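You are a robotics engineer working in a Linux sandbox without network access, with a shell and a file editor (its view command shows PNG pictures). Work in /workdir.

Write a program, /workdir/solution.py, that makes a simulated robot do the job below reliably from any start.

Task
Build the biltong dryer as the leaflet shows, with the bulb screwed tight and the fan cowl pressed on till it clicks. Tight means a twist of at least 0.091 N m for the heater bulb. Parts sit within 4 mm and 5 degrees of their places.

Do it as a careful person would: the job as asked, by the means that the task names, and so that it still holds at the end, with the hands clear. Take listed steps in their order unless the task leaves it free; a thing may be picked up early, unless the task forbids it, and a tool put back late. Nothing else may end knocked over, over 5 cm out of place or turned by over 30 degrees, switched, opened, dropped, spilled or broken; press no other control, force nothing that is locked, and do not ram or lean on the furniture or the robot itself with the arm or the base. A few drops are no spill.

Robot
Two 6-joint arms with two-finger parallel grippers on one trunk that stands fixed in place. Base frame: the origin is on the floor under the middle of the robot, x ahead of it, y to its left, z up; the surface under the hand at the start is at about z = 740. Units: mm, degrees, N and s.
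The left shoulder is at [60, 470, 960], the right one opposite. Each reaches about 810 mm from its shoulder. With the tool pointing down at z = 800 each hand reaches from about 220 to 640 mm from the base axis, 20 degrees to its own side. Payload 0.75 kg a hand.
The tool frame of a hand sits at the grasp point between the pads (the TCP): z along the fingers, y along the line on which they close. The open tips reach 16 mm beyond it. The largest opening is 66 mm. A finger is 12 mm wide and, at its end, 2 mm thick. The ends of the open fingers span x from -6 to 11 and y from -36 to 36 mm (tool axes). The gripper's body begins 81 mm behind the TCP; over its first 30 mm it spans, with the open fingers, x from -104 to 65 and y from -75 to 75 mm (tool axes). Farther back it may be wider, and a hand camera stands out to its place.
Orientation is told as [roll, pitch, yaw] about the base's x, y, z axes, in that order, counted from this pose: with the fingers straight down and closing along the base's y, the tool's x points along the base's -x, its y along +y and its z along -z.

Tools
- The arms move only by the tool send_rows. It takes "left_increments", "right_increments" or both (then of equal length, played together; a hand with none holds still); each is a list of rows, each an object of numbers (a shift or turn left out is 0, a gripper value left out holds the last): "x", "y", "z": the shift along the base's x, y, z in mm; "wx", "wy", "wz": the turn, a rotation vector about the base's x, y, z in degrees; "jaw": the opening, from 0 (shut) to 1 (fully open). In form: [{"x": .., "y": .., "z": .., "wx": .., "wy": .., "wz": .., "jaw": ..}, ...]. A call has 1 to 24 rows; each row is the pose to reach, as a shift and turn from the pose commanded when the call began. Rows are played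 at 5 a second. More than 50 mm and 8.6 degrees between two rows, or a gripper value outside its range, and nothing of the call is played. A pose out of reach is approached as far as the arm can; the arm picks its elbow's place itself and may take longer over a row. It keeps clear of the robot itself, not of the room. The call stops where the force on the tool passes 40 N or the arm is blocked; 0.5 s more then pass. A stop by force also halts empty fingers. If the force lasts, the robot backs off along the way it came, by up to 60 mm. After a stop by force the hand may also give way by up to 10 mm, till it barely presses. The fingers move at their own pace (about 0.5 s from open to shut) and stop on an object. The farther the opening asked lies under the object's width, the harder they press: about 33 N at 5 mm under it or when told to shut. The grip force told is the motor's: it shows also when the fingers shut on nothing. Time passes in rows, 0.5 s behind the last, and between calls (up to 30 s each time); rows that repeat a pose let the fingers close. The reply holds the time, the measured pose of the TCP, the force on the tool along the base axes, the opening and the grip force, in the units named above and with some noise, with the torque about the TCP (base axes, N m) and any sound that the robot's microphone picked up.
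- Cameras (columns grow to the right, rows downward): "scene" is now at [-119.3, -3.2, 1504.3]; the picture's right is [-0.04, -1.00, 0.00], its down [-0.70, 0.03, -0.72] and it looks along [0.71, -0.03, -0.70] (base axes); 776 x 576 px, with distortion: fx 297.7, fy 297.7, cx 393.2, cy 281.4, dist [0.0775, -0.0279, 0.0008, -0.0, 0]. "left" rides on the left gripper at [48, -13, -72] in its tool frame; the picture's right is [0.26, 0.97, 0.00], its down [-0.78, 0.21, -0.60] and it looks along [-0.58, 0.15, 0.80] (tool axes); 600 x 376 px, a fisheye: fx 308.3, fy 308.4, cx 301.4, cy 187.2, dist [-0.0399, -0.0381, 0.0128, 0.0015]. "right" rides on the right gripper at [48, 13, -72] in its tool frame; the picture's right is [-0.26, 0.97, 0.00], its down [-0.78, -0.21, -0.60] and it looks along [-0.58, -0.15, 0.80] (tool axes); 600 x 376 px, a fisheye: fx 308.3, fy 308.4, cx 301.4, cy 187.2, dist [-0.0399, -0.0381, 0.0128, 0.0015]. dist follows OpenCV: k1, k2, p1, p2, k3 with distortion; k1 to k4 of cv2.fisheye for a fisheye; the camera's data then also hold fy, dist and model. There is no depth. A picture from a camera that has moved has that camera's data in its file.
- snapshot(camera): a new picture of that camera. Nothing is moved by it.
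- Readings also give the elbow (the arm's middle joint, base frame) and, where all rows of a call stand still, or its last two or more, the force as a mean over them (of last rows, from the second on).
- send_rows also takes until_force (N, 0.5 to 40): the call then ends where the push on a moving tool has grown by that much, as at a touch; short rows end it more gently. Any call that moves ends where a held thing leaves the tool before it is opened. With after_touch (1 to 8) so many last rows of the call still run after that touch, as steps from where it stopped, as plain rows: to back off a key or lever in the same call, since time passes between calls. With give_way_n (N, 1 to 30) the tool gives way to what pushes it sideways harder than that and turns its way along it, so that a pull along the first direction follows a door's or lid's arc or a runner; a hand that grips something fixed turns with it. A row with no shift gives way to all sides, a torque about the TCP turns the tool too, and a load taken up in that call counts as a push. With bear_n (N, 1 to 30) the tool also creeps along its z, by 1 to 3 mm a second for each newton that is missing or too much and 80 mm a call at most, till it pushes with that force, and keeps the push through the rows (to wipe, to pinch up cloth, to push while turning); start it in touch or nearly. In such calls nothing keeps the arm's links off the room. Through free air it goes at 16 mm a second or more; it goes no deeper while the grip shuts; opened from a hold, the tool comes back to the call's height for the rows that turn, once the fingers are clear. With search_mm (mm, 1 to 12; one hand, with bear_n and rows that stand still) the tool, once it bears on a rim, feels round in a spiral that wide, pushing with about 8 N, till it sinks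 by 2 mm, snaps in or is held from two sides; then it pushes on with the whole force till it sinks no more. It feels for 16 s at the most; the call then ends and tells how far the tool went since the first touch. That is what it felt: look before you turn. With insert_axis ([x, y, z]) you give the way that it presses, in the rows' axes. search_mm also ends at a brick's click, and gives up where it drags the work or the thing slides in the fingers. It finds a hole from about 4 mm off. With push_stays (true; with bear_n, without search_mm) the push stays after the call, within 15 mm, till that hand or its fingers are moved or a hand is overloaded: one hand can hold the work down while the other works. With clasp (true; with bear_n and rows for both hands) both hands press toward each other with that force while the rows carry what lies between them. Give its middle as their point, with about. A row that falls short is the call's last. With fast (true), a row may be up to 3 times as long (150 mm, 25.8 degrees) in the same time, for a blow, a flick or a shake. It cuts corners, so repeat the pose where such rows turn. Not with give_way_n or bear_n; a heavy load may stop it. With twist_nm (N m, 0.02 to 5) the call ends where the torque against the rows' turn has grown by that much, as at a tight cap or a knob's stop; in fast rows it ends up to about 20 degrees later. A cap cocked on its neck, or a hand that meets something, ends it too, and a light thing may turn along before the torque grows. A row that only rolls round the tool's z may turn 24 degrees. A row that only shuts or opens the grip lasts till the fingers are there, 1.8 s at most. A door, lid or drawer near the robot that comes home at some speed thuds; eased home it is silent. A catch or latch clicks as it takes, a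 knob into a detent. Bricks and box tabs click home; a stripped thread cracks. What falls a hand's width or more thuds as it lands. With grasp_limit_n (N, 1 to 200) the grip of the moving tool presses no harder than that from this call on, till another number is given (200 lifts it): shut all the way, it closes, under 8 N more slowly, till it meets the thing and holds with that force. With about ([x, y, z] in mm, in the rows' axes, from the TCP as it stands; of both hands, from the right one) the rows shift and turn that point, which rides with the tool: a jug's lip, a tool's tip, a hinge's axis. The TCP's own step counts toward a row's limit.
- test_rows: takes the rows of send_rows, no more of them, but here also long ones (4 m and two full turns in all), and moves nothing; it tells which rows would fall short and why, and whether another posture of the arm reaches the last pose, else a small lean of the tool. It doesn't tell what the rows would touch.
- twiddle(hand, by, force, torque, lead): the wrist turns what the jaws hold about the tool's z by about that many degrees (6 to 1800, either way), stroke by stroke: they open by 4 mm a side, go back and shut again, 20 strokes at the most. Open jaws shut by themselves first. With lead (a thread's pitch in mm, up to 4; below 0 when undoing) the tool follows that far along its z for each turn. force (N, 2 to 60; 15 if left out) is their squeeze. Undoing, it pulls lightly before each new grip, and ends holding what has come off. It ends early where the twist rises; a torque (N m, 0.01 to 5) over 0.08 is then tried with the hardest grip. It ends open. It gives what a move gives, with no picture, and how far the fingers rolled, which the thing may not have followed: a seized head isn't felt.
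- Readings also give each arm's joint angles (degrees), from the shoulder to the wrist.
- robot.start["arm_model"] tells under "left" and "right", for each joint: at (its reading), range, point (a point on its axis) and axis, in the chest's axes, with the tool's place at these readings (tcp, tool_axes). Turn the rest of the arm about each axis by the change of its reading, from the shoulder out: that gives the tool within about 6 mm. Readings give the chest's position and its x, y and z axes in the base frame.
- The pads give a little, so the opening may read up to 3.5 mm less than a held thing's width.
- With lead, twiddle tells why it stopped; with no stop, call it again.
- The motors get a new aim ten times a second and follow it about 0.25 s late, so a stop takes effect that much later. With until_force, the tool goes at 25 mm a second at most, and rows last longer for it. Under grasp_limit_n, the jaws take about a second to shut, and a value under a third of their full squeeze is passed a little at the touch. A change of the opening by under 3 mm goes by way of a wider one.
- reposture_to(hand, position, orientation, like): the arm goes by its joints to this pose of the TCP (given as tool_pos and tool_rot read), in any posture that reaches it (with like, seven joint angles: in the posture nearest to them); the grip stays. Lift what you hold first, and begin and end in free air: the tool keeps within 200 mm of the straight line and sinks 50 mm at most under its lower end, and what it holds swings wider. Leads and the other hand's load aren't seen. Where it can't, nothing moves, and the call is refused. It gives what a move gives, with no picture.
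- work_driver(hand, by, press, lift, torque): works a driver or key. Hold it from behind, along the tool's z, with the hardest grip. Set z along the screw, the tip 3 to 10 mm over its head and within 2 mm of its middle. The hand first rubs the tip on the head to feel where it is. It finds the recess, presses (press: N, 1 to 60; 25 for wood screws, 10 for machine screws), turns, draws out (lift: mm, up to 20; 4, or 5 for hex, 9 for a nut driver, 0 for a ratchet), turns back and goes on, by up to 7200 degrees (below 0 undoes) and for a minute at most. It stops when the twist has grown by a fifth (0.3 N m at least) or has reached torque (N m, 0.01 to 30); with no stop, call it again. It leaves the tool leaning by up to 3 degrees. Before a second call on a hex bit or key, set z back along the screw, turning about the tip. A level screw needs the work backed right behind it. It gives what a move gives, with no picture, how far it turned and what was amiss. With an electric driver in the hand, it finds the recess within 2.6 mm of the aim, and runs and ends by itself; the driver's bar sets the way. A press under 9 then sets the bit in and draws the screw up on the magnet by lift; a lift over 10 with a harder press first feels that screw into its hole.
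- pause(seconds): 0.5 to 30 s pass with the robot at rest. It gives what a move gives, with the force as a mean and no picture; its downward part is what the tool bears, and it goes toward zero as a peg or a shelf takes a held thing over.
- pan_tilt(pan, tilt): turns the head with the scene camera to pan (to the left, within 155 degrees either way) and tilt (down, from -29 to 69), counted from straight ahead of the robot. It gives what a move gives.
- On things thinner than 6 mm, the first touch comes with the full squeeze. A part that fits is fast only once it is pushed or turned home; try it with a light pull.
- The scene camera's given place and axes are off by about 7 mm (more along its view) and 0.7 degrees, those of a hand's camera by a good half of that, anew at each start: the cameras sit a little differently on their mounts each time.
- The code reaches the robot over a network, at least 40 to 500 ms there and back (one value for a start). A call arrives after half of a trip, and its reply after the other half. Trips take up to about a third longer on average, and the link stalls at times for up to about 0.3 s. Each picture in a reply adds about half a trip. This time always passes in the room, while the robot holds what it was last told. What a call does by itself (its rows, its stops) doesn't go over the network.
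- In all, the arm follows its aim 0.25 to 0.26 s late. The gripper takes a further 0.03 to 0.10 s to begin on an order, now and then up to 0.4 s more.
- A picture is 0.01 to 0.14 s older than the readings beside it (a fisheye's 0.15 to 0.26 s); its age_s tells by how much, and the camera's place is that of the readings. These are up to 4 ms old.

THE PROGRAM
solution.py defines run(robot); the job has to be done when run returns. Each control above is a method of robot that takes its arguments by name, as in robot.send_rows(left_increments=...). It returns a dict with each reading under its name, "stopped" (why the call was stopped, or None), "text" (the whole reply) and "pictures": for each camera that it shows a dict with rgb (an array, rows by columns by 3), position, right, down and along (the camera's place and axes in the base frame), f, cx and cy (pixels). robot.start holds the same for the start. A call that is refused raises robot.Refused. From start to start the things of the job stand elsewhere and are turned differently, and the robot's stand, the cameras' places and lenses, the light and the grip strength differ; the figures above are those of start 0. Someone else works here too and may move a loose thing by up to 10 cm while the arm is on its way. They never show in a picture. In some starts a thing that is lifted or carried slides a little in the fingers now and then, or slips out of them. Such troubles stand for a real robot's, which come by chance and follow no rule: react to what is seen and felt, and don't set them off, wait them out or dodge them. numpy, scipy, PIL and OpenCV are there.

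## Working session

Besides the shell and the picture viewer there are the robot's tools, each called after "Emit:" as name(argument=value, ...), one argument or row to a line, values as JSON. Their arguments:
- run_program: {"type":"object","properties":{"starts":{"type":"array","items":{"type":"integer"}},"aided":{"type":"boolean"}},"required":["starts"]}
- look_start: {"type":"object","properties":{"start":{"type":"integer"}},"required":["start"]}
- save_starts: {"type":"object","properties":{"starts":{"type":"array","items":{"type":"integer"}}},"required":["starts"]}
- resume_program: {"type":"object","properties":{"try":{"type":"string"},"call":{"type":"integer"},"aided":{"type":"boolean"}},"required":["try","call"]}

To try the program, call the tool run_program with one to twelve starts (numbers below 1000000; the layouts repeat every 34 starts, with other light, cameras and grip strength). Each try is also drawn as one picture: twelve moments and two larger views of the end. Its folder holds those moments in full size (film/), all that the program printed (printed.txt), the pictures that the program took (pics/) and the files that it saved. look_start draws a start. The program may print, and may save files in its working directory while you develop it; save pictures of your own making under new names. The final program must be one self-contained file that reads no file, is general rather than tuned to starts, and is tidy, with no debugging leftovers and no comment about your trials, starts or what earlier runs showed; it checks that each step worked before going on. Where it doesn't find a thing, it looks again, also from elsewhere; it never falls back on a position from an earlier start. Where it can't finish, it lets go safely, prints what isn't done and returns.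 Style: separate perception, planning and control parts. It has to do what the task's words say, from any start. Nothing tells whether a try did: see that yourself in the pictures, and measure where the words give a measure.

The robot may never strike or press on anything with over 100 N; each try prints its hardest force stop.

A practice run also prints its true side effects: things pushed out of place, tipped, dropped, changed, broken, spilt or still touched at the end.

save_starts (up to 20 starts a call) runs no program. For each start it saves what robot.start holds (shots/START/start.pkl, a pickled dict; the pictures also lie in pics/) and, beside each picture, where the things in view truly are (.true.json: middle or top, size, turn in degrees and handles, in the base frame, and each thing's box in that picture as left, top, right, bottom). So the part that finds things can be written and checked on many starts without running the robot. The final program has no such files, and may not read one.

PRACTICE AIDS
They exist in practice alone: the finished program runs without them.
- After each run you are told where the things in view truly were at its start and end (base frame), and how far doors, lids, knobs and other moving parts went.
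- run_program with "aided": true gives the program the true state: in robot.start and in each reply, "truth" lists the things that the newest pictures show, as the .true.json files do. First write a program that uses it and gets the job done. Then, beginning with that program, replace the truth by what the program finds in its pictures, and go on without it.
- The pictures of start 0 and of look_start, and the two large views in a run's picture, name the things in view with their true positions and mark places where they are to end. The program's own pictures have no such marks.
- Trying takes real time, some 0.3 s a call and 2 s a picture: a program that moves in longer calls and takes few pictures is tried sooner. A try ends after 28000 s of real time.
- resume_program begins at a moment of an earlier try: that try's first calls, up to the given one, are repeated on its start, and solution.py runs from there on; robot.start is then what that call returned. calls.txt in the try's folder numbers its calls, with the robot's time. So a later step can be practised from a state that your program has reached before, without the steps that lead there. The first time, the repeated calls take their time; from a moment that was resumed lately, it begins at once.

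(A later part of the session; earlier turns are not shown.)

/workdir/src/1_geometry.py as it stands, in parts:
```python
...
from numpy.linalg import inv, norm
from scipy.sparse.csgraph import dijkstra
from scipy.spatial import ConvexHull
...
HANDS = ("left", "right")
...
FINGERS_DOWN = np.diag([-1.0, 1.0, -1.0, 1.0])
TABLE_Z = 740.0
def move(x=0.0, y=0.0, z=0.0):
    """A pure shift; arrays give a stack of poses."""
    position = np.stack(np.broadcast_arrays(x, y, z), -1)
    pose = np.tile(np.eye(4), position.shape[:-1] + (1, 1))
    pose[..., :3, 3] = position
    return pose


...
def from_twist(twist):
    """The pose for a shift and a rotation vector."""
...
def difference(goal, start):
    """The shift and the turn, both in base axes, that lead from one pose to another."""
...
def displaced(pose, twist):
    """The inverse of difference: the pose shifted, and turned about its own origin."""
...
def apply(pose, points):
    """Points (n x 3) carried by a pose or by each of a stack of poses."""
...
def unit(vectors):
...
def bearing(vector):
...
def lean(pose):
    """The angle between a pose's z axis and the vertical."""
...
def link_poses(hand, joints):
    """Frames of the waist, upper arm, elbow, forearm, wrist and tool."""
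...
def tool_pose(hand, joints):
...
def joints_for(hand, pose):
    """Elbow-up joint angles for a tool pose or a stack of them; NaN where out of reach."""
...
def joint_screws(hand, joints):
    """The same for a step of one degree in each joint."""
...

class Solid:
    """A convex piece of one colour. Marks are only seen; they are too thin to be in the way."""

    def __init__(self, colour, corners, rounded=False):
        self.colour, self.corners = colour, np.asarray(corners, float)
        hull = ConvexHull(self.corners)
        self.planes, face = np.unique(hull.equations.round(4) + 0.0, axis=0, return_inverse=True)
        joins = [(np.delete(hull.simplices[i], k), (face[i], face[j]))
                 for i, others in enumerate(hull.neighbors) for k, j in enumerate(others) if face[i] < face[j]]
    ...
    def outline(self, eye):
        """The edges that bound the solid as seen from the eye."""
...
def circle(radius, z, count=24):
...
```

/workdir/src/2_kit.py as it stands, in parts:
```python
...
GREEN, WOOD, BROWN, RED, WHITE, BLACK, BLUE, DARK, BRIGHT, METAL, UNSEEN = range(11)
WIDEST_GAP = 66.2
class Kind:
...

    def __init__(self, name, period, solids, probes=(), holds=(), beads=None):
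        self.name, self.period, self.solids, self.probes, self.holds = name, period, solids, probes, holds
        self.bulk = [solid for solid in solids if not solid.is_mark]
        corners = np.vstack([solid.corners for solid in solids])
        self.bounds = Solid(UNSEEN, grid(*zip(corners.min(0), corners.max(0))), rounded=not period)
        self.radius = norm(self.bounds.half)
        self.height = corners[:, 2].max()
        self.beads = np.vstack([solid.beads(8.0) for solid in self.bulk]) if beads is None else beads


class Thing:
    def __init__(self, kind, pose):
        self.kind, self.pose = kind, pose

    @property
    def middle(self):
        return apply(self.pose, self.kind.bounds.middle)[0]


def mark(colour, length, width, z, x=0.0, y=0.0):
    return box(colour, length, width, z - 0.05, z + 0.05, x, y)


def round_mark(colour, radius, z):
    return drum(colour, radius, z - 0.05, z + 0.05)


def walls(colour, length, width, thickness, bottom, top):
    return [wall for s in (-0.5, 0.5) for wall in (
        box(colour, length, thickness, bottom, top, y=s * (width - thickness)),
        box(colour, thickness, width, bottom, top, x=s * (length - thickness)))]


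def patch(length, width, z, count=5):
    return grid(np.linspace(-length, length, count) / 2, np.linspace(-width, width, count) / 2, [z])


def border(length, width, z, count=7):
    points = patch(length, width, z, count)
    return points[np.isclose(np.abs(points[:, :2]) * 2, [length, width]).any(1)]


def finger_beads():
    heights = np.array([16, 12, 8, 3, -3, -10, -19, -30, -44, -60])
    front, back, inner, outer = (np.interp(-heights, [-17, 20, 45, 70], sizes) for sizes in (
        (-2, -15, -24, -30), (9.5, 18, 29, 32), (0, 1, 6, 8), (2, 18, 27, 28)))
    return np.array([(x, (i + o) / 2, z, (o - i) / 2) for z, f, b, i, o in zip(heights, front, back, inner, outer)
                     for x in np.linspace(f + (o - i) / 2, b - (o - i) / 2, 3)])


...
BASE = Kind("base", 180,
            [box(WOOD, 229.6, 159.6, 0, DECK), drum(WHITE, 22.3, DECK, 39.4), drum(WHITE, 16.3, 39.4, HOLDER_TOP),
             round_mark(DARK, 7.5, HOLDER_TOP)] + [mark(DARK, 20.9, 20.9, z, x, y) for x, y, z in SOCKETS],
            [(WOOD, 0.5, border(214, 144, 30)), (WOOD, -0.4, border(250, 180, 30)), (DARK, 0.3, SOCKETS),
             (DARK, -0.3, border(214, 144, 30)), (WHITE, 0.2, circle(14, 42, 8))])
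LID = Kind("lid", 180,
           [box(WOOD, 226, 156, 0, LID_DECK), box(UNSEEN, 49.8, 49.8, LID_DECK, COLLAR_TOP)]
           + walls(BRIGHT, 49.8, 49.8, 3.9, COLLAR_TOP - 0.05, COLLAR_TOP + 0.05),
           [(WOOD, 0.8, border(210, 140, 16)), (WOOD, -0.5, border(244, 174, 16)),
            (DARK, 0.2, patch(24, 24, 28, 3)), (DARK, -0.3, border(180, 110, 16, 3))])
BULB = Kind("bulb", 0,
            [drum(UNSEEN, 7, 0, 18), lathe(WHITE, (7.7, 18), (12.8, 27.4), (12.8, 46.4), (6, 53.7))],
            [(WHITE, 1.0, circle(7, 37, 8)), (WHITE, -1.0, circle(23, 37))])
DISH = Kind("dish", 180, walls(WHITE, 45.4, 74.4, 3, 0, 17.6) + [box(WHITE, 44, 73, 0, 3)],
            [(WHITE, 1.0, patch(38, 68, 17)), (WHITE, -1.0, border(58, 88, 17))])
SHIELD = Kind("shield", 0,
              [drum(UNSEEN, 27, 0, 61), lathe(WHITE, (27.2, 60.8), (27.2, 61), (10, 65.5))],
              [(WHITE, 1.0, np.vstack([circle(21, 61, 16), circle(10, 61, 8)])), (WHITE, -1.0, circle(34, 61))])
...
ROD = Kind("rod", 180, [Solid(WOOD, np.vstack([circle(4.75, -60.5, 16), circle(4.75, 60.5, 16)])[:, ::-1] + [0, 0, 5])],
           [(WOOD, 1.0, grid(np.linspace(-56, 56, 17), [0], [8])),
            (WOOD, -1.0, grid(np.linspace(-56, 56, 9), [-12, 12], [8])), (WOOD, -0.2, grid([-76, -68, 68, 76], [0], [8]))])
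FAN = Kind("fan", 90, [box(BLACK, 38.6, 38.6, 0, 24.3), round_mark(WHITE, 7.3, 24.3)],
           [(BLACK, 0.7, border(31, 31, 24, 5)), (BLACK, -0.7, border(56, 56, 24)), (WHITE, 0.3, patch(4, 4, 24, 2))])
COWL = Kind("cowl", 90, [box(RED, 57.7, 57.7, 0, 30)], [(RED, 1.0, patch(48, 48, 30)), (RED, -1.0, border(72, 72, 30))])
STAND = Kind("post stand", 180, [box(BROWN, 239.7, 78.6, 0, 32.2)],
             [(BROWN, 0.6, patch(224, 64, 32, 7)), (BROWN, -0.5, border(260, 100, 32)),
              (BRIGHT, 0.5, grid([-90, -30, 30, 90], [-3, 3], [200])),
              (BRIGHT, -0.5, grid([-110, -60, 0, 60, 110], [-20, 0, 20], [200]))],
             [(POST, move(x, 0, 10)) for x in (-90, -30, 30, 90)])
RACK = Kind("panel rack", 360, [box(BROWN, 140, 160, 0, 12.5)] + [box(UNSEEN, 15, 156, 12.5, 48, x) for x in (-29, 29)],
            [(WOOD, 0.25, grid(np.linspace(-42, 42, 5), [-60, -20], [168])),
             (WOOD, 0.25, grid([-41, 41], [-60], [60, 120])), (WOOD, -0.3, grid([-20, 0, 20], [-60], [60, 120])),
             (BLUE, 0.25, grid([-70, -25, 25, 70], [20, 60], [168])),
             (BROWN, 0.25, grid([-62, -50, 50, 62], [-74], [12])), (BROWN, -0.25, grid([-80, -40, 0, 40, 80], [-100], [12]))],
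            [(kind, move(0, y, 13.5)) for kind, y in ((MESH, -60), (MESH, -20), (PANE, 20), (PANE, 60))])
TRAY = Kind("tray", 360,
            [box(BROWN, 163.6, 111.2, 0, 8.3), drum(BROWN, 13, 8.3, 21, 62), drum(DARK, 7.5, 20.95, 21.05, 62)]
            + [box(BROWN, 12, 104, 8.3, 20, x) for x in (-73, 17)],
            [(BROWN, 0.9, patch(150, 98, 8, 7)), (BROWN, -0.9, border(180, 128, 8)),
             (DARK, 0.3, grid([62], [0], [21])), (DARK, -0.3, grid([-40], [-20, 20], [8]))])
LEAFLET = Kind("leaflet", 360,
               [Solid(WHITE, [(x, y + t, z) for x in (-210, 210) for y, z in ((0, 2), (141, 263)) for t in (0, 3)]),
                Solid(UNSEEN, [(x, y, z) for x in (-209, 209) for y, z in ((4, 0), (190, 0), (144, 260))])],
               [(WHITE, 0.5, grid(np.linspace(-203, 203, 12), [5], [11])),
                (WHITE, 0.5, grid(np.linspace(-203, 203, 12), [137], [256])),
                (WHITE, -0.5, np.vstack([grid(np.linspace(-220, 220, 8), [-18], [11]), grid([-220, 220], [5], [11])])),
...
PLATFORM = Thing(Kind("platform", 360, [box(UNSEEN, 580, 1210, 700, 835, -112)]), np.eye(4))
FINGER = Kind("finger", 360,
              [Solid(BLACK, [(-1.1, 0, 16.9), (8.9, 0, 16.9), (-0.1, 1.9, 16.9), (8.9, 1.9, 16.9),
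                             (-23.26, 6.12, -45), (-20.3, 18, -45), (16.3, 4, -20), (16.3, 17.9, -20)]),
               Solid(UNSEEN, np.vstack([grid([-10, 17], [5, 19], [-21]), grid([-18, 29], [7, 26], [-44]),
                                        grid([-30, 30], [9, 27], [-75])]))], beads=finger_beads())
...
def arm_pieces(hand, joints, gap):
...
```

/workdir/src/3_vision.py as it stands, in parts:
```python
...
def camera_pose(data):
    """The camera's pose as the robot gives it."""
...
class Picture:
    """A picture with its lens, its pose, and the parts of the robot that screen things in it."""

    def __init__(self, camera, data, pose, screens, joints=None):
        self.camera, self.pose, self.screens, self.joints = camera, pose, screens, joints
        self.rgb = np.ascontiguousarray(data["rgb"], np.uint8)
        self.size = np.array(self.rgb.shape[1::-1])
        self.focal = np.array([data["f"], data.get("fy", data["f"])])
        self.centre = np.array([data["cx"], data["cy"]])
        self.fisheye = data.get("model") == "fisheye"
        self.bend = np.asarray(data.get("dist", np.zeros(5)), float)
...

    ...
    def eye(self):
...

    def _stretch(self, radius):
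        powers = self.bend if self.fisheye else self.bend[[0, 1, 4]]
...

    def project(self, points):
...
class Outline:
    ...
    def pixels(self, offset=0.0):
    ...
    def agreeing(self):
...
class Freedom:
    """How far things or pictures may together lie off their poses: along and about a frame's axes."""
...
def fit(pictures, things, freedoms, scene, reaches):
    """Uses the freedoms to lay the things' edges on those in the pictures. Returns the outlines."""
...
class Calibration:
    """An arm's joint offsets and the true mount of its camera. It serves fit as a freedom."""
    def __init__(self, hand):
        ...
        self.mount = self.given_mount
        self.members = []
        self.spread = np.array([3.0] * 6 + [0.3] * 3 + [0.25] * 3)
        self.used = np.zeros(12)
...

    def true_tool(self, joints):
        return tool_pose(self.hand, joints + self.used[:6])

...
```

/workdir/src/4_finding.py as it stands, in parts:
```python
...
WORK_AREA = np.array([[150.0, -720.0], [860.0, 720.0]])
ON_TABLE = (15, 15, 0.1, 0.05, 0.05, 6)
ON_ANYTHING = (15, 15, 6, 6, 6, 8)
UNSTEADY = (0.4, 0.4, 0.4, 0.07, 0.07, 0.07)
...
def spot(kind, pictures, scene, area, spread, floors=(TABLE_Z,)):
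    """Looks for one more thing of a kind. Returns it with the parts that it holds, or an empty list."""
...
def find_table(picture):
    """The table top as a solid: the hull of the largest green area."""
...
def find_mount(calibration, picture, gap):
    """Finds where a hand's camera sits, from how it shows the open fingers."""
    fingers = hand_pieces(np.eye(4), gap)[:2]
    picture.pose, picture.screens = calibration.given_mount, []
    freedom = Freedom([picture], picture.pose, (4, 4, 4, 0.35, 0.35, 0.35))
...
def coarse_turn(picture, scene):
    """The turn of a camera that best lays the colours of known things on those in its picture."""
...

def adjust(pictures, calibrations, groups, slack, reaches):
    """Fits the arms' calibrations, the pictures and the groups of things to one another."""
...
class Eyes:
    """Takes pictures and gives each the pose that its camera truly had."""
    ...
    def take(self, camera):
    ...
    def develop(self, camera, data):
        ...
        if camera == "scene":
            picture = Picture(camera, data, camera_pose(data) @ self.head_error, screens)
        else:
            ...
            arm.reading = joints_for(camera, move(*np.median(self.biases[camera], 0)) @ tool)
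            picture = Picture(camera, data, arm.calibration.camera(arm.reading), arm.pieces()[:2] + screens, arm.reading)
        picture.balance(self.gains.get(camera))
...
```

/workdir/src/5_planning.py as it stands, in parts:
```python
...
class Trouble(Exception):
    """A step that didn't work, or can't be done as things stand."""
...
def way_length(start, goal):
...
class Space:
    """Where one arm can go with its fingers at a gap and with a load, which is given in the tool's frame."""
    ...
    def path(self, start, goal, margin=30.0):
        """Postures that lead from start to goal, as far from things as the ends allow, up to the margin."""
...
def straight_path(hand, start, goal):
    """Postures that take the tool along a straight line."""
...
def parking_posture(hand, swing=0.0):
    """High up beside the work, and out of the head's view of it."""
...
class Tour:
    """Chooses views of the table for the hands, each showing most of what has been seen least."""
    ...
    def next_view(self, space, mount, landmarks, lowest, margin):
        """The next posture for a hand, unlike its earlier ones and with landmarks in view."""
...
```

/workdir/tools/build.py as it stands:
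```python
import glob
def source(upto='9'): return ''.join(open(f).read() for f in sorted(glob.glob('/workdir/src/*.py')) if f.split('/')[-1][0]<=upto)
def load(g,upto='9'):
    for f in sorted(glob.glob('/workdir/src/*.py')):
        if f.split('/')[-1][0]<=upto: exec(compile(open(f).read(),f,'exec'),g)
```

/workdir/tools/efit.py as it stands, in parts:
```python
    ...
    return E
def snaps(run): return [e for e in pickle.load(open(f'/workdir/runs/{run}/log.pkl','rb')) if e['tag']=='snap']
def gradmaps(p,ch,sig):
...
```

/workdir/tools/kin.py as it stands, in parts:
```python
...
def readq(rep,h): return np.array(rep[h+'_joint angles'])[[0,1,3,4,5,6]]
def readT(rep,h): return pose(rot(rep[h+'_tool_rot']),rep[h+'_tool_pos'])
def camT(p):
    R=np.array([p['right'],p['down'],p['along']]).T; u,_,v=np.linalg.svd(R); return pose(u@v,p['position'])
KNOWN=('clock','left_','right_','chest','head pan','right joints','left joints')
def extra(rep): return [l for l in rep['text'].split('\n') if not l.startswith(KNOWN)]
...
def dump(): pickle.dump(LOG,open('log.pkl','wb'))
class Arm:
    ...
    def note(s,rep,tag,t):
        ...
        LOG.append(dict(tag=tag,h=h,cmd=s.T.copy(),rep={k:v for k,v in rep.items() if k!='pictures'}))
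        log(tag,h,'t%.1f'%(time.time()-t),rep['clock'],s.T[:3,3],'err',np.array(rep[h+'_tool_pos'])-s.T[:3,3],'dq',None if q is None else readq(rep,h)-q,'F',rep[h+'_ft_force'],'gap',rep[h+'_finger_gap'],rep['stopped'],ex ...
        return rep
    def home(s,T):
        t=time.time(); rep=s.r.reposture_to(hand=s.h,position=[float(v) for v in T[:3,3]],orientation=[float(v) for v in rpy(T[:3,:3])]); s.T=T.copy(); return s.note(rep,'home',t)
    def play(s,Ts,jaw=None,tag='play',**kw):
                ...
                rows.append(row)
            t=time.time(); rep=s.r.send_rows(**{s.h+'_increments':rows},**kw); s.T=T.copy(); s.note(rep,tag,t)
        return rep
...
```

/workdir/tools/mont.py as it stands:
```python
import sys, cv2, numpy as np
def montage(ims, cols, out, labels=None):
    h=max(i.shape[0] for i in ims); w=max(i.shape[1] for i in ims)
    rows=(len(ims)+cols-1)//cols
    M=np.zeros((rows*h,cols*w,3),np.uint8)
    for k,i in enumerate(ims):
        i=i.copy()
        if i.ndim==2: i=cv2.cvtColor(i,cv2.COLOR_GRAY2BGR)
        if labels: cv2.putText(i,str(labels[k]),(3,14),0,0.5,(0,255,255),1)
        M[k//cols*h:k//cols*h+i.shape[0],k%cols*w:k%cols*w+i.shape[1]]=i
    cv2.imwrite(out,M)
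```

```bash
cd /workdir; cat > src/6_control.py <<'E'


# ======================================================================================
# Control
# ======================================================================================

ROW_KEYS = ("x", "y", "z", "wx", "wy", "wz")
ROWS_A_SECOND, MOST_ROWS = 5, 24
FINE = np.array([0.3, 0.3, 1.2, 0.5, 0.5, 0.4])
COARSE = np.array([1.0, 1.0, 1.5, 0.8, 0.8, 0.8])


def sag_and_friction(hand, joints, mass):
    """How far each soft joint hangs below its command, and how far it can be off that without moving."""
    _, upper, _, fore, wrist, tool = link_poses(hand, joints)
    torque = np.zeros(6)
    for kg, link, along, bearers in ((0.8, upper, 208, 2), (0.75, fore, 180, 3), (0.9, wrist, 90, 6), (mass, tool, 25, 6)):
        rises = jacobian(hand, joints, (link @ move(z=along))[:3, 3])[2]
        torque[:bearers] -= kg * 9.81e-3 * np.degrees(rises[:bearers])
    return ([0, 0.14, 0.2, 0.8, 0.8, 0] * torque + [0, 0.3, -0.15, 0, 0, 0],
            [0, 0.11, 0.1, 0.1, 0.1, 0] * np.abs(torque) + [0.15, 0.25, 0.25, 0.15, 0.25, 0.25])


class Arm:
    """One arm: what it reads, what it holds, and the moves that it can make. Postures and poses are true ones."""

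    def __init__(self, robot, hand):
        self.robot, self.hand = robot, hand
        self.calibration = Calibration(hand)
        self.load = self.hold = self.command = None
        self._note(robot.start)

    @property
    def joints(self):
        return self.reading + self.calibration.offsets

    @property
    def tool(self):
        return tool_pose(self.hand, self.joints)

    def pieces(self):
        return arm_pieces(self.hand, self.joints, self.gap)

    def _note(self, reply):
        pose = move(*reply[f"{self.hand}_tool_pos"])
        pose[:3, :3] = Rotation.from_euler("xyz", reply[f"{self.hand}_tool_rot"], degrees=True).as_matrix()
        self.reading = joints_for(self.hand, pose @ FINGERS_DOWN)
        self.gap = reply[f"{self.hand}_finger_gap"]
        if self.load:
            self.load.pose = self.tool @ self.hold
        return reply

    def _commands(self, postures):
        """Poses to command so that the joints pass through the postures in spite of sag and friction."""
        lead, last = np.zeros(6), self.joints
        for joints in postures:
            sag, friction = sag_and_friction(self.hand, joints, self.load.kind.mass if self.load else 0)
            lead, last = np.clip(lead + 4 * (joints - last), -friction, friction), joints
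            yield tool_pose(self.hand, joints - self.calibration.offsets - sag + lead)

    def _resting_command(self, joints):
        sag, _ = sag_and_friction(self.hand, joints, self.load.kind.mass if self.load else 0)
        return tool_pose(self.hand, joints - self.calibration.offsets - sag)

    def take_command(self):
        """Rows count from the commanded pose, which isn't told. This sets it, and the arm stays where it is."""
        self.command = self._resting_command(self.joints)
        angles = Rotation.from_matrix((self.command @ FINGERS_DOWN)[:3, :3]).as_euler("xyz", degrees=True)
        self._note(self.robot.reposture_to(hand=self.hand, position=self.command[:3, 3].tolist(),
                                           orientation=angles.tolist()))

    def play(self, commands, gap=None, **options):
        """Sends poses as rows, in as many calls as it takes. Returns the last reply."""
        poses = []
        for last, pose in itertools.pairwise([self.command, *commands]):
            step = difference(pose, last)
            count = 1 + int(max(norm(step[:3]) / 48, norm(step[3:]) / 8.3))
            poses += [displaced(last, step * (i + 1) / count) for i in range(count)]
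        jaw = {} if gap is None else {"jaw": float(np.clip(gap / WIDEST_GAP, 0, 1))}
        for batch in np.array_split(poses, -(-len(poses) // MOST_ROWS)):
            rows = [dict(zip(ROW_KEYS, difference(pose, self.command).tolist()), **jaw) for pose in batch]
            reply = self._note(self.robot.send_rows(**{f"{self.hand}_increments": rows}, **options))
            self.command = batch[-1]
            if reply["stopped"]:
                break
        return reply

    def follow(self, path, speed=170.0, gap=None):
        """Goes through the postures and comes to rest at the last."""
        postures = [self.joints]
        for start, goal in itertools.pairwise([self.joints, *path[1:]]):
            postures += list(np.linspace(start, goal, 2 + int(way_length(start, goal) * ROWS_A_SECOND / speed))[1:])
        postures[-1:] = [postures[-1] + share * (postures[-2] - postures[-1]) for share in (0.4, 0.1, 0, 0)]
        reply = self.play([*self._commands(postures[1:]), self._resting_command(postures[-1])], gap)
        if reply["stopped"]:
            self.take_command()
            raise Trouble(f"the {self.hand} arm was stopped: {reply['stopped']}")

    def glide(self, tool, speed=80.0, gap=None):
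        self.follow(straight_path(self.hand, self.tool, tool), speed, gap)

    def settle(self, goal, offset=np.eye(4), tolerance=FINE):
        """Nudges the joints till a frame on the tool is at the goal. The sticky shoulder is spared small steps."""
        for _ in range(8):
            frame = self.tool @ offset
            error = difference(goal, frame) / tolerance
            if np.abs(error).max() < 1:
                break
            slopes = jacobian(self.hand, self.joints, frame[:3, 3]) / tolerance[:, None]
            step = np.linalg.solve(slopes.T @ slopes + 0.5 * np.eye(6), slopes.T @ error)
            if abs(step[1]) < 0.2:
                step = np.linalg.solve(slopes.T @ slopes + np.diag([0.5, 1e6, 0.5, 0.5, 0.5, 0.5]), slopes.T @ error)
            self.play([*self._commands([self.joints + step] * 2), self._resting_command(self.joints + step)])
E
cat > src/7_job.py <<'E'


# ======================================================================================
# The job
# ======================================================================================

LARGE_KINDS = (BASE, LID, LEAFLET, STAND, RACK, TRAY)
SMALL_KINDS = (COWL, DISH, DISH, SHIELD, FAN, BULB, ROD, ROD, ROD)


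class Workshop:
    """The robot and what it knows of the table."""

    def __init__(self, robot):
        self.robot = robot
        self.arms = {hand: Arm(robot, hand) for hand in HANDS}
        self.eyes = Eyes(robot, self.arms)
        self.things, self.table = [PLATFORM], None

    def all(self, *kinds):
        return [thing for thing in self.things if thing.kind in kinds]

    def space(self, arm):
        others = [piece for other in self.arms.values() if other is not arm for piece in other.pieces()]
        load = arm.load and Thing(arm.load.kind, arm.hold)
        return Space(arm.hand, [thing for thing in self.things if thing is not arm.load] + others, arm.gap, load)

    def travel(self, arm, joints):
        arm.follow(self.space(arm).path(arm.joints, joints))

    def park(self, arm, swing=0.0):
        posture = parking_posture(arm.hand, swing)
        if way_length(arm.joints, posture) > 40:
            self.travel(arm, posture)

    def wake(self):
        for hand, arm in self.arms.items():
            find_mount(arm.calibration, self.eyes.develop(hand, self.robot.start["pictures"][hand]), WIDEST_GAP)
            arm.take_command()
        for arm in sorted(self.arms.values(), key=lambda arm: -abs(arm.tool[1, 3])):
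            if arm.tool[2, 3] < 1030:
                arm.follow([arm.joints, arm.joints - [0, (1040 - arm.tool[2, 3]) / 6, 0, 0, 0, 0]])
            self.park(arm)
        self.robot.pan_tilt(pan=0, tilt=50)

    def survey(self):
        """Finds everything on the table, and with it the errors of the arms and cameras."""
        overview = self.eyes.take("scene")
        given = overview.pose
        self.table = find_table(overview)
        groups = []

        def enter(found, spread):
            if found:
                self.things += found
                groups.append(Freedom(found, found[0].pose, spread))

        for kind in LARGE_KINDS:
            enter(spot(kind, [overview], self.things, WORK_AREA, ON_TABLE), ON_TABLE)
        pictures, slack = [overview], [Freedom([overview], overview.pose, (5, 5, 9, 0.5, 0.5, 0.5))]
        landmarks = [group for group in groups if group.members[0].kind is not LEAFLET]
        adjust(pictures, [], landmarks, slack, (3, 2))
        tour = Tour(self.table, WORK_AREA)
        for hand, arm in self.arms.items():
            for lowest, margin in ((1040, 75), (1020, 70), (980, 60), (900, 50), (880, 45), (880, 45)):
                self.travel(arm, tour.next_view(self.space(arm), arm.calibration.mount, self.all(BASE, LID, TRAY, STAND),
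                                                lowest, margin))
                picture = self.eyes.take(hand)
                pictures.append(picture)
                register(picture, arm.calibration, [thing for group in landmarks for thing in group.members])
                slack.append(Freedom([picture], picture.pose, UNSTEADY))
            self.park(arm)
        calibrations = [arm.calibration for arm in self.arms.values()]
        adjust(pictures, calibrations, landmarks, slack, (12, 8, 5, 3, 2))
        for kind in SMALL_KINDS:
            enter(spot(kind, pictures, self.things, WORK_AREA, ON_ANYTHING, TABLE_Z + np.array([0, 14])), ON_ANYTHING)
        self.eyes.head_error = inv(given) @ overview.pose
E
cat >> src/4_finding.py <<'E'


def register(picture, calibration, landmarks):
    """Adds a picture to an arm's calibration, which may still be far off."""
    if len(calibration.members) < 3:
        turned = displaced(picture.pose, np.r_[0, 0, 0, coarse_turn(picture, landmarks + [PLATFORM])])
    else:
        turned = picture.pose
    expected, picture.pose = picture.pose, turned
    for finger in picture.screens[:2]:
        finger.pose = turned @ inv(expected) @ finger.pose
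    fit([picture], landmarks, [Freedom([picture] + picture.screens[:2], turned, (15, 15, 15, 3, 3, 3))], landmarks,
        (24, 16, 10, 6))
    calibration.learn(picture, picture.pose)
E
python - <<'E'
import re
p='/workdir/src/3_vision.py'; s=open(p).read()
i=s.index('    def true_tool(self, joints):')
s=s[:i]+'''    @property
    def offsets(self):
        return self.used[:6]

    def true_tool(self, reading):
        return tool_pose(self.hand, reading + self.offsets)

    def camera(self, reading):
        return self.true_tool(reading) @ self.mount

    def screws(self, picture):
        return np.c_[joint_screws(self.hand, picture.reading + self.offsets), screws(self.true_tool(picture.reading))]

    def shift(self, step):
        tools = [self.true_tool(picture.reading) for picture in self.members]
        self.used = self.used + step
        self.mount = from_twist(step[6:]) @ self.mount
        for picture, old in zip(self.members, tools):
            picture.pose = self.true_tool(picture.reading) @ from_twist(step[6:]) @ inv(old) @ picture.pose

    def learn(self, picture):
        """Takes in a picture whose pose is roughly known, and sets the offsets that best explain all such poses."""
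        self.members.append(picture)
        self.rough_poses.append(picture.pose)

        def misses(offsets):
            self.used[:6] = offsets
            return np.r_[offsets / self.spread[:6], np.ravel([
                difference(pose, self.camera(member.reading)) / (4, 4, 4, 0.8, 0.8, 0.8)
                for member, pose in zip(self.members, self.rough_poses)])]

        self.used[:6] = least_squares(misses, self.offsets + 0.01, loss="soft_l1", f_scale=2).x
        for member in self.members:
            member.pose = self.camera(member.reading)
'''
s=s.replace("        self.members = []\n        self.spread = np.array([3.0]","        self.members, self.rough_poses = [], []\n        self.spread = np.array([3.0]")
s=s.replace('''    def __init__(self, camera, data, pose, screens, joints=None):
        self.camera, self.pose, self.screens, self.joints = camera, pose, screens, joints
''','''    def __init__(self, data, pose, arms=(), fingers=(), reading=None):
        self.pose, self.arms, self.reading = pose, list(arms), reading
        self.finger_places = [inv(pose) @ finger.pose for finger in fingers]
''')
s=s.replace('''    def _stretch(self, radius):''','''    @property
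    def screens(self):
        return [Thing(FINGER, self.pose @ place) for place in self.finger_places] + self.arms

    def _stretch(self, radius):''')
open(p,'w').write(s)
p='/workdir/src/4_finding.py'; s=open(p).read()
s=s[:s.index('\n\ndef register')]
s=s.replace('def adjust(','''def register(picture, calibration, landmarks):
    """Adds a picture to an arm's calibration, which may still be far off."""
    if len(calibration.members) < 3:
        picture.pose = displaced(picture.pose, np.r_[0, 0, 0, coarse_turn(picture, landmarks + [PLATFORM])])
    fit([picture], landmarks, [Freedom([picture], picture.pose, (15, 15, 15, 3, 3, 3))], landmarks, (24, 16, 10, 6))
    calibration.learn(picture)


def adjust(''')
s=s.replace("picture.pose, picture.screens = calibration.given_mount, []","picture.pose, picture.arms, picture.finger_places = calibration.given_mount, [], []")
s=s.replace("Picture(camera, data, camera_pose(data) @ self.head_error, screens)","Picture(data, camera_pose(data) @ self.head_error, screens)")
s=s.replace("Picture(camera, data, arm.calibration.camera(arm.reading), arm.pieces()[:2] + screens, arm.reading)","Picture(data, arm.calibration.camera(arm.reading), screens, arm.pieces()[:2], arm.reading)")
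open(p,'w').write(s)
p='/workdir/src/1_geometry.py'; s=open(p).read()
s=s.replace('class Solid:','''def jacobian(hand, joints, point):
    """The shift of a point on the tool and the tool's turn, for a step of one degree in each joint."""
    twists = joint_screws(hand, joints)
    return np.vstack([twists[:3] + np.cross(twists[3:].T, point).T, np.degrees(twists[3:])])


class Solid:''')
open(p,'w').write(s)
p='/workdir/src/2_kit.py'; s=open(p).read()
s=s.replace("probes=(), holds=(), beads=None):","probes=(), holds=(), beads=None, mass=0.03):")
s=s.replace("        self.bulk = [solid","        self.mass = mass\n        self.bulk = [solid")
s=s.replace("(WHITE, 0.2, circle(14, 42, 8))])","(WHITE, 0.2, circle(14, 42, 8))], mass=0.5)")
s=s.replace("(DARK, -0.3, border(180, 110, 16, 3))])","(DARK, -0.3, border(180, 110, 16, 3))], mass=0.28)")
open(p,'w').write(s)
E
cat > tools/dev.py <<'E'
# development harness: exec'd after the sources
import pickle,time,os,sys,traceback,io,gzip
np.set_printoptions(precision=2,suppress=True,linewidth=200)
from mont import montage
_f=None
def log(*a):
    global _f
    if os.environ.get('STDOUT'): return print(*a)
    if _f is None: _f=open('log.txt','a')
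    print(*a,file=_f,flush=True)
KNOWN=('clock','left_','right_','chest','head pan','right joints','left joints')
def extra(rep): return [l for l in rep['text'].split('\n') if l.strip() and not l.startswith(KNOWN)]
class Spy:
    def __init__(s,robot,n=0):
        s.r=robot; s.n=n; s.start=robot.start; s.Refused=robot.Refused; s.shop=None; s.truth=robot.start.get('truth'); s.f=open('replies.pkl','wb'); pickle.dump(('start',{},dict(robot.start)),s.f); s.cpu=time.process_time(); s.quiet=False
    def __getattr__(s,name):
        def call(**kw):
            cpu=time.process_time()-s.cpu; t=time.time()
            try: rep=getattr(s.r,name)(**kw)
            except s.Refused as e:
                s.n+=1; log('#%d'%s.n,name,'REFUSED',e); raise
            s.n+=1; s.last=rep
            if rep.get('truth'): s.truth=rep['truth']
            pickle.dump((name,kw,dict(rep)),s.f); s.f.flush()
            h=kw.get('hand') or next((k[:-11] for k in kw if k.endswith('_increments')),None)
            o={k:v for k,v in kw.items() if not k.endswith('_increments') and k not in('hand','position','orientation')}
            if h: log('#%d'%s.n,name[:4],h[0],len(kw.get(h+'_increments',[])),'cpu%.1f'%cpu,'t%.1f'%rep['clock'],rep[h+'_tool_pos'],'F',rep[h+'_ft_force'],'gap',rep[h+'_finger_gap'],o or '',rep['stopped'] or '',extra(rep) or '')
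            else: log('#%d'%s.n,name,'cpu%.1f'%cpu,o)
            s.cpu=time.process_time(); return rep
        return call
def replies(run):
    f=open('/workdir/runs/%s/replies.pkl'%run,'rb'); out=[]
    while True:
        try: out.append(pickle.load(f))
        except Exception: return out
class _P(pickle.Pickler):
    def persistent_id(s,o):
        if isinstance(o,Kind): return ('k',o.name)
        if o is PLATFORM: return ('p',)
        if isinstance(o,Spy): return ('r',)
        if isinstance(o,type) and globals().get(o.__name__) is o and o.__module__==Thing.__module__: return ('c',o.__name__)
def save(o,name):
    with open(name,'wb') as f: _P(f).dump(o)
def restore(path,robot=None):
    kinds={k.name:k for k in globals().values() if isinstance(k,Kind)}
    class U(pickle.Unpickler):
        def persistent_load(s,i): return kinds[i[1]] if i[0]=='k' else PLATFORM if i[0]=='p' else globals()[i[1]] if i[0]=='c' else robot
    return U(open(path if path[0]=='/' else '/workdir/runs/'+path,'rb')).load()
def checkpoint(shop,tag=''):
    save(shop,'ck%d.pkl'%shop.robot.n); log('CHECKPOINT',shop.robot.n,tag)
def desc(t): return '%s %s yaw %.1f lean %.1f %s'%(t.kind.name,t.middle.round(1),bearing(t.pose[:3,0]),lean(t.pose),np.array(getattr(t,'note',[])))
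def draw(pic,outs=(),things=(),z=1,flip=True):
    im=cv2.resize(pic.rgb[...,::-1],None,fx=z,fy=z,interpolation=cv2.INTER_CUBIC)
    for t in things:
        for s in t.kind.solids:
            for a,b in s.outline(apply(inv(t.pose),pic.eye)[0]):
                P=apply(t.pose,np.linspace(a,b,8)); u=pic.project(P)
                if abs(u).max()<1500 and (unit(P-pic.eye)@pic.pose[:3,2]).min()>.2: cv2.polylines(im,[np.round(((u+.5)*z-.5)*16).astype(np.int32)],False,(255,0,255),1,cv2.LINE_AA,4)
    for o in outs:
        if o.picture is pic and len(o.points):
            for u,a in zip(o.pixels(),o.agreeing()): cv2.circle(im,tuple(np.round((u+.5)*z-.5).astype(int)),1,(255,0,0) if a else (0,0,255),-1)
    return np.ascontiguousarray(im[::-1,::-1]) if pic.fisheye and flip else im
PICS=[]
_dev=Eyes.develop
def _develop(self,camera,data):
    p=_dev(self,camera,data); p.name='%s%d'%(camera,getattr(self.robot,'n',0)); PICS.append(p); del PICS[:-30]; return p
Eyes.develop=_develop
E
cat > tools/head.py <<'E'
import sys,os; sys.path.insert(0,'/workdir/tools'); os.environ['OPENBLAS_NUM_THREADS']='1'
import build; build.load(globals()); exec(compile(open('/workdir/tools/dev.py').read(),'/workdir/tools/dev.py','exec'))
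E
cat > tools/fake.py <<'E'
# a kinematic stand-in that replays start pictures, to catch plain bugs
class Fake:
    class Refused(Exception): pass
    def __init__(s,n):
        s.start=pickle.load(open('/workdir/shots/%d/start.pkl'%n,'rb')); s.T={}; s.t=0; s.gap={h:66.2 for h in HANDS}
        for h in HANDS:
            p=move(*s.start[h+'_tool_pos']); p[:3,:3]=Rotation.from_euler('xyz',s.start[h+'_tool_rot'],degrees=True).as_matrix(); s.T[h]=p@FINGERS_DOWN
    def rep(s):
        r=dict(clock=s.t,stopped=None,text='')
        for h in HANDS: r.update({h+'_tool_pos':s.T[h][:3,3].round(1),h+'_tool_rot':Rotation.from_matrix((s.T[h]@FINGERS_DOWN)[:3,:3]).as_euler('xyz',degrees=True),h+'_ft_force':[0,0,0],h+'_finger_gap':s.gap[h]})
        return r
    def reposture_to(s,hand,position,orientation): return s.rep()
    def pan_tilt(s,**k): return s.rep()
    def snapshot(s,camera): return dict(pictures=s.start['pictures'])
    def send_rows(s,**k):
        for h in HANDS:
            if h+'_increments' in k:
                r=k[h+'_increments']; s.t+=.7+len(r)/5; s.T[h]=displaced(s.T[h],[r[-1][x] for x in ROW_KEYS])
        return s.rep()
E
cat > solution.py <<'E'
exec(open('/workdir/tools/head.py').read())
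def run(robot):
    t=time.time(); shop=Workshop(Spy(robot))
    try:
        shop.wake(); shop.survey()
    finally:
        checkpoint(shop); save((shop,PICS),'survey.pkl')
    for x in shop.things: log(desc(x))
    for a in shop.arms.values(): log(a.calibration.used, np.sqrt(np.diag(a.calibration.covariance)))
    print(time.time()-t)
E
mkdir -p /tmp/w; cd /tmp/w; rm -f log.txt; cat > t.py <<'E'
exec(open('/workdir/solution.py').read()); exec(open('/workdir/tools/fake.py').read())
run(Fake(7))
E
python t.py; cut -c1-150 log.txt
```

```text
#1 repo l 0 cpu0.0 t0.0 [ 263.8  121.8 1080.6] F [0, 0, 0] gap 66.2   
#2 repo r 0 cpu0.0 t0.0 [ 306.  -179.4 1084.6] F [0, 0, 0] gap 66.2   
#3 send r 18 cpu0.0 t4.3 [ 301.1 -439.4 1070.6] F [0, 0, 0] gap 66.2   
#4 send l 21 cpu0.0 t9.2 [ 301.   439.2 1069.7] F [0, 0, 0] gap 66.2   
#5 pan_tilt cpu0.0 {'pan': 0, 'tilt': 50}
#6 snapshot cpu0.0 {'camera': 'scene'}
#7 send l 22 cpu0.9 t14.3 [ 513.1  363.8 1068.9] F [0, 0, 0] gap 66.2   
#8 snapshot cpu0.0 {'camera': 'left'}
CHECKPOINT 8 Traceback (most recent call last):
  File "/tmp/w/t.py", line 2, in <module>
    run(Fake(7))
    ~~~^^^^^^^^^
  File "<string>", line 5, in run
  File "/workdir/src/7_job.py", line 70, in survey
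    register(picture, arm.calibration, [thing for group in landmarks for thing in group.members])
    ~~~~~~~~^^^^^^^^^^^^^^^^^^^^^^^^^^^^^^^^^^^^^^^^^^^^^^^^^^^^^^^^^^^^^^^^^^^^^^^^^^^^^^^^^^^^^
  File "/workdir/src/4_finding.py", line 141, in register
    calibration.learn(picture)
    ~~~~~~~~~~~~~~~~~^^^^^^^^^
  File "/workdir/src/3_vision.py", line 313, in learn
    self.used[:6] = least_squares(misses, self.offsets + 0.01, loss="soft_l1", f_scale=2).x
                    ^^^^^^^^^^^^^
NameError: name 'least_squares' is not defined
```

```bash
cd /workdir; sed -i 's/^from scipy.sparse.csgraph import dijkstra/from scipy.optimize import least_squares\nfrom scipy.sparse.csgraph import dijkstra/' src/1_geometry.py; cd /tmp/w; rm log.txt; time python t.py; cut -c1-150 log.txt | tail -52
```

```text
18.125874280929565
#4 send l 21 cpu0.0 t9.2 [ 301.   439.2 1069.7] F [0, 0, 0] gap 66.2   
#5 pan_tilt cpu0.0 {'pan': 0, 'tilt': 50}
#6 snapshot cpu0.0 {'camera': 'scene'}
#7 send l 22 cpu0.9 t14.3 [ 513.1  363.8 1068.9] F [0, 0, 0] gap 66.2   
#8 snapshot cpu0.0 {'camera': 'left'}
#9 send l 24 cpu0.5 t19.8 [ 370.8  301.9 1009.3] F [0, 0, 0] gap 66.2   
#10 snapshot cpu0.0 {'camera': 'left'}
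#11 send l 19 cpu0.6 t24.3 [461.4 138.6 975.5] F [0, 0, 0] gap 66.2   
#12 snapshot cpu0.0 {'camera': 'left'}
#13 send l 17 cpu0.6 t28.4 [466.1 282.5 908.9] F [0, 0, 0] gap 66.2   
#14 snapshot cpu0.0 {'camera': 'left'}
#15 send l 15 cpu0.3 t32.1 [512.8 239.2 967.4] F [0, 0, 0] gap 66.2   
#16 send l 14 cpu0.0 t35.6 [560.2 198.6 920.2] F [0, 0, 0] gap 66.2   
#17 snapshot cpu0.0 {'camera': 'left'}
#18 send l 22 cpu0.3 t40.7 [485.6 229.1 981.7] F [0, 0, 0] gap 66.2   
#19 snapshot cpu0.0 {'camera': 'left'}
#20 send l 13 cpu0.2 t44.0 [ 435.8  430.1 1030.9] F [0, 0, 0] gap 66.2   
#21 send l 13 cpu0.0 t47.3 [ 328.   556.2 1044.1] F [0, 0, 0] gap 66.2   
#22 send r 14 cpu0.1 t50.8 [ 345.9 -285.5 1080.4] F [0, 0, 0] gap 66.2   
#23 snapshot cpu0.0 {'camera': 'right'}
#24 send r 21 cpu0.6 t55.7 [ 527.9 -323.7 1037.9] F [0, 0, 0] gap 66.2   
#25 snapshot cpu0.0 {'camera': 'right'}
#26 send r 15 cpu0.6 t59.4 [ 358.6 -298.8 1056.8] F [0, 0, 0] gap 66.2   
#27 send r 14 cpu0.0 t62.9 [ 400.6 -381.7  982.7] F [0, 0, 0] gap 66.2   
#28 snapshot cpu0.0 {'camera': 'right'}
#29 send r 13 cpu0.6 t66.2 [ 406.9 -245.6 1041.5] F [0, 0, 0] gap 66.2   
#30 send r 13 cpu0.0 t69.5 [423.6 -51.4 977.1] F [0, 0, 0] gap 66.2   
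#31 snapshot cpu0.0 {'camera': 'right'}
#32 send r 19 cpu0.3 t74.0 [ 403.7 -313.5 1033.3] F [0, 0, 0] gap 66.2   
#33 snapshot cpu0.0 {'camera': 'right'}
#34 send r 22 cpu0.3 t79.1 [ 549.1 -378.1  921.5] F [0, 0, 0] gap 66.2   
#35 snapshot cpu0.0 {'camera': 'right'}
#36 send r 22 cpu0.2 t84.2 [ 273.2 -529.9 1028.7] F [0, 0, 0] gap 66.2   
CHECKPOINT 36 
platform [-112.     0.   767.5] yaw 0.0 lean 0.0 []
base [488.1 141.6 763.7] yaw 90.6 lean 0.0 [0.75 0.9 ]
lid [360.6 418.8 754.2] yaw 93.3 lean 0.0 [0.77 0.86]
leaflet [ 855.5 -169.7  871.5] yaw -88.8 lean 0.0 [0.47 0.66]
post stand [ 660.5 -146.2  756.1] yaw 102.3 lean 0.0 [0.37 0.74]
post [ 679.7 -234.2  845. ] yaw 102.3 lean 0.0 []
post [ 666.9 -175.6  845. ] yaw 102.3 lean 0.0 []
post [ 654.2 -116.9  845.1] yaw 102.3 lean 0.0 []
post [641.4 -58.3 845.1] yaw 102.3 lean 0.0 []
panel rack [556.1 474.5 764. ] yaw -89.1 lean 0.0 [0.78 0.77]
mesh panel [496.1 473.5 836.1] yaw -89.1 lean 0.0 []
mesh panel [536.1 474.2 836.1] yaw -89.1 lean 0.0 []
notched pane [576.1 474.9 836.1] yaw -89.1 lean 0.0 []
notched pane [616.1 475.5 836.1] yaw -89.1 lean 0.0 []
tray [ 481.  -114.7  750.5] yaw -89.5 lean 0.0 [0.86 0.72]
cowl [ 672.8 -673.4  756.1] yaw -1.1 lean 1.3 [0.44 0.61]
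[26.91 -6.88  1.47 -4.45  3.09 24.85  0.03 -0.05 -0.03  0.12 -0.38 -0.17] [0.31 0.46 0.66 0.26 0.42 0.46 0.3  0.3  0.3  0.24 0.23 0.25]
[16.86 -1.03 -8.96  3.07  7.93 11.92 -0.01  0.14 -0.06  0.    0.05  0.08] [0.33 0.53 0.7  0.22 0.38 0.46 0.3  0.3  0.3  0.21 0.23 0.25]
real	0m18.853s
user	0m18.653s
sys	0m0.277s
```

Emit:
run_program(
  starts=[0,7,6,2],
  aided=true,
)

```text
start 0: the program ran to its end; ended at 101 s after 39 calls; force stops 0; side effects: none; picture: runs/009_start0/film.png
truly, at the start (base frame, mm): dryer base middle [495.0, 11.0, 765.0], turned -88.0 degrees; corner post middle [585.0, -200.0, 845.0], turned -90.0 degrees; corner post middle [585.0, -260.0, 845.0], turned -90.0 degrees; corner post middle [585.0, -320.0, 845.0], turned -90.0 degrees; corner post middle [585.0, -380.0, 845.0], turned -90.0 degrees; notched pane middle [649.0, 240.0, 837.0], turned -80.0 degrees; mesh panel middle [571.0, 226.0, 837.0], turned -80.0 degrees; notched pane middle [689.0, 247.0, 837.0], turned -80.0 degrees; mesh panel middle [610.0, 233.0, 837.0], turned -80.0 degrees; hanging rod middle [648.0, -123.0, 745.0], turned 85.0 degrees; hanging rod middle [524.0, -183.0, 745.0], turned 92.0 degrees; hanging rod middle [368.0, -274.0, 745.0], turned 105.0 degrees; bulb shield middle [416.0, -459.0, 773.0], turned -170.0 degrees; drip dish middle [335.0, -81.0, 749.0], turned -174.0 degrees; drip dish middle [331.0, -333.0, 749.0], turned -14.0 degrees; dryer lid middle [387.0, 274.0, 754.0], turned -95.0 degrees
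truly, at the end (base frame, mm): dryer base middle [495.0, 11.0, 765.0], turned -88.0 degrees; corner post middle [585.0, -200.0, 845.0], turned -90.0 degrees; corner post middle [585.0, -260.0, 845.0], turned -90.0 degrees; corner post middle [585.0, -320.0, 845.0], turned -90.0 degrees; corner post middle [585.0, -380.0, 845.0], turned -90.0 degrees; notched pane middle [649.0, 240.0, 837.0], turned -80.0 degrees; mesh panel middle [571.0, 226.0, 837.0], turned -80.0 degrees; notched pane middle [689.0, 247.0, 837.0], turned -80.0 degrees; mesh panel middle [610.0, 233.0, 837.0], turned -80.0 degrees; hanging rod middle [648.0, -123.0, 745.0], turned 85.0 degrees; hanging rod middle [524.0, -183.0, 745.0], turned 92.0 degrees; hanging rod middle [368.0, -274.0, 745.0], turned 105.0 degrees; bulb shield middle [416.0, -459.0, 773.0], turned -170.0 degrees; drip dish middle [335.0, -81.0, 749.0], turned -174.0 degrees; drip dish middle [331.0, -333.0, 749.0], turned -14.0 degrees; dryer lid middle [387.0, 274.0, 754.0], turned -95.0 degrees
161.05362272262573

start 7: the program ran to its end; ended at 92 s after 33 calls; force stops 0; side effects: none; picture: runs/009_start7/film.png
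truly, at the start (base frame, mm): dryer base middle [470.0, 150.0, 765.0], turned -90.0 degrees; corner post middle [618.0, -44.0, 845.0], turned -79.0 degrees; corner post middle [629.0, -103.0, 845.0], turned -79.0 degrees; corner post middle [640.0, -162.0, 845.0], turned -79.0 degrees; corner post middle [652.0, -221.0, 845.0], turned -79.0 degrees; notched pane middle [562.0, 480.0, 837.0], turned -89.0 degrees; mesh panel middle [482.0, 479.0, 837.0], turned -89.0 degrees; notched pane middle [602.0, 480.0, 837.0], turned -89.0 degrees; mesh panel middle [522.0, 479.0, 837.0], turned -89.0 degrees; hanging rod middle [649.0, 76.0, 745.0], turned -32.0 degrees; hanging rod middle [381.0, -79.0, 752.0], turned 155.0 degrees; hanging rod middle [364.0, -345.0, 745.0], turned -148.0 degrees; bulb shield middle [556.0, -353.0, 773.0], turned -28.0 degrees; drip dish middle [319.0, 24.0, 749.0], turned -63.0 degrees; drip dish middle [319.0, -209.0, 749.0], turned -47.0 degrees; dryer lid middle [350.0, 428.0, 754.0], turned -88.0 degrees
truly, at the end (base frame, mm): dryer base middle [470.0, 150.0, 765.0], turned -90.0 degrees; corner post middle [618.0, -44.0, 845.0], turned -79.0 degrees; corner post middle [629.0, -103.0, 845.0], turned -79.0 degrees; corner post middle [640.0, -162.0, 845.0], turned -79.0 degrees; corner post middle [652.0, -221.0, 845.0], turned -79.0 degrees; notched pane middle [562.0, 480.0, 837.0], turned -89.0 degrees; mesh panel middle [482.0, 479.0, 837.0], turned -89.0 degrees; notched pane middle [602.0, 480.0, 837.0], turned -89.0 degrees; mesh panel middle [522.0, 479.0, 837.0], turned -89.0 degrees; hanging rod middle [649.0, 76.0, 745.0], turned -32.0 degrees; hanging rod middle [381.0, -79.0, 752.0], turned 155.0 degrees; hanging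 rod middle [364.0, -345.0, 745.0], turned -148.0 degrees; bulb shield middle [556.0, -353.0, 773.0], turned -28.0 degrees; drip dish middle [319.0, 24.0, 749.0], turned -63.0 degrees; drip dish middle [319.0, -209.0, 749.0], turned -47.0 degrees; dryer lid middle [350.0, 428.0, 754.0], turned -88.0 degrees
150.47518801689148

start 6: the program ran to its end; ended at 132 s after 42 calls; force stops 0; side effects: none; picture: runs/009_start6/film.png
truly, at the start (base frame, mm): dryer base middle [433.0, 130.0, 765.0], turned -89.0 degrees; corner post middle [564.0, -95.0, 845.0], turned -78.0 degrees; corner post middle [577.0, -154.0, 845.0], turned -78.0 degrees; corner post middle [590.0, -213.0, 845.0], turned -78.0 degrees; corner post middle [602.0, -271.0, 845.0], turned -78.0 degrees; notched pane middle [528.0, 417.0, 837.0], turned -83.0 degrees; mesh panel middle [448.0, 407.0, 837.0], turned -83.0 degrees; notched pane middle [567.0, 422.0, 837.0], turned -83.0 degrees; mesh panel middle [488.0, 412.0, 837.0], turned -83.0 degrees; hanging rod middle [306.0, -278.0, 745.0], turned 69.0 degrees; hanging rod middle [256.0, -73.0, 763.0], turned 125.0 degrees; hanging rod middle [596.0, 137.0, 745.0], turned -157.0 degrees; bulb shield middle [507.0, -434.0, 773.0], turned 170.0 degrees; drip dish middle [252.0, -85.0, 749.0], turned -12.0 degrees; drip dish middle [292.0, -195.0, 749.0], turned 0.0 degrees; dryer lid middle [321.0, 422.0, 754.0], turned -87.0 degrees
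truly, at the end (base frame, mm): dryer base middle [433.0, 130.0, 765.0], turned -89.0 degrees; corner post middle [564.0, -95.0, 845.0], turned -78.0 degrees; corner post middle [577.0, -154.0, 845.0], turned -78.0 degrees; corner post middle [590.0, -213.0, 845.0], turned -78.0 degrees; corner post middle [602.0, -271.0, 845.0], turned -78.0 degrees; notched pane middle [528.0, 417.0, 837.0], turned -83.0 degrees; mesh panel middle [448.0, 407.0, 837.0], turned -83.0 degrees; notched pane middle [567.0, 422.0, 837.0], turned -83.0 degrees; mesh panel middle [488.0, 412.0, 837.0], turned -83.0 degrees; hanging rod middle [306.0, -278.0, 745.0], turned 69.0 degrees; hanging rod middle [256.0, -73.0, 763.0], turned 125.0 degrees; hanging rod middle [596.0, 137.0, 745.0], turned -157.0 degrees; bulb shield middle [507.0, -434.0, 773.0], turned 170.0 degrees; drip dish middle [252.0, -85.0, 749.0], turned -12.0 degrees; drip dish middle [292.0, -195.0, 749.0], turned 0.0 degrees; dryer lid middle [321.0, 422.0, 754.0], turned -87.0 degrees
204.10646748542786

start 2: the program ran to its end; ended at 93 s after 36 calls; force stops 0; side effects: none; picture: runs/009_start2/film.png
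truly, at the start (base frame, mm): dryer base middle [654.0, 190.0, 765.0], turned 101.0 degrees; corner post middle [535.0, -50.0, 845.0], turned -90.0 degrees; corner post middle [535.0, -110.0, 845.0], turned -90.0 degrees; corner post middle [535.0, -170.0, 845.0], turned -90.0 degrees; corner post middle [535.0, -230.0, 845.0], turned -90.0 degrees; notched pane middle [595.0, 452.0, 837.0], turned -94.0 degrees; mesh panel middle [515.0, 457.0, 837.0], turned -94.0 degrees; notched pane middle [635.0, 449.0, 837.0], turned -94.0 degrees; mesh panel middle [555.0, 454.0, 837.0], turned -94.0 degrees; hanging rod middle [243.0, 59.0, 745.0], turned 112.0 degrees; hanging rod middle [455.0, -326.0, 745.0], turned 179.0 degrees; hanging rod middle [272.0, 185.0, 745.0], turned 46.0 degrees; bulb shield middle [636.0, -185.0, 773.0], turned -109.0 degrees; drip dish middle [273.0, 119.0, 749.0], turned 141.0 degrees; drip dish middle [362.0, -316.0, 749.0], turned -158.0 degrees; dryer lid middle [344.0, 470.0, 754.0], turned -89.0 degrees
truly, at the end (base frame, mm): dryer base middle [654.0, 190.0, 765.0], turned 101.0 degrees; corner post middle [535.0, -50.0, 845.0], turned -90.0 degrees; corner post middle [535.0, -110.0, 845.0], turned -90.0 degrees; corner post middle [535.0, -170.0, 845.0], turned -90.0 degrees; corner post middle [535.0, -230.0, 845.0], turned -90.0 degrees; notched pane middle [595.0, 452.0, 837.0], turned -94.0 degrees; mesh panel middle [515.0, 457.0, 837.0], turned -94.0 degrees; notched pane middle [635.0, 449.0, 837.0], turned -94.0 degrees; mesh panel middle [555.0, 454.0, 837.0], turned -94.0 degrees; hanging rod middle [243.0, 59.0, 745.0], turned 112.0 degrees; hanging rod middle [455.0, -326.0, 745.0], turned 179.0 degrees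; hanging rod middle [272.0, 185.0, 745.0], turned 46.0 degrees; bulb shield middle [636.0, -185.0, 773.0], turned -109.0 degrees; drip dish middle [273.0, 119.0, 749.0], turned 141.0 degrees; drip dish middle [362.0, -316.0, 749.0], turned -158.0 degrees; dryer lid middle [344.0, 470.0, 754.0], turned -89.0 degrees
160.334614276886
```

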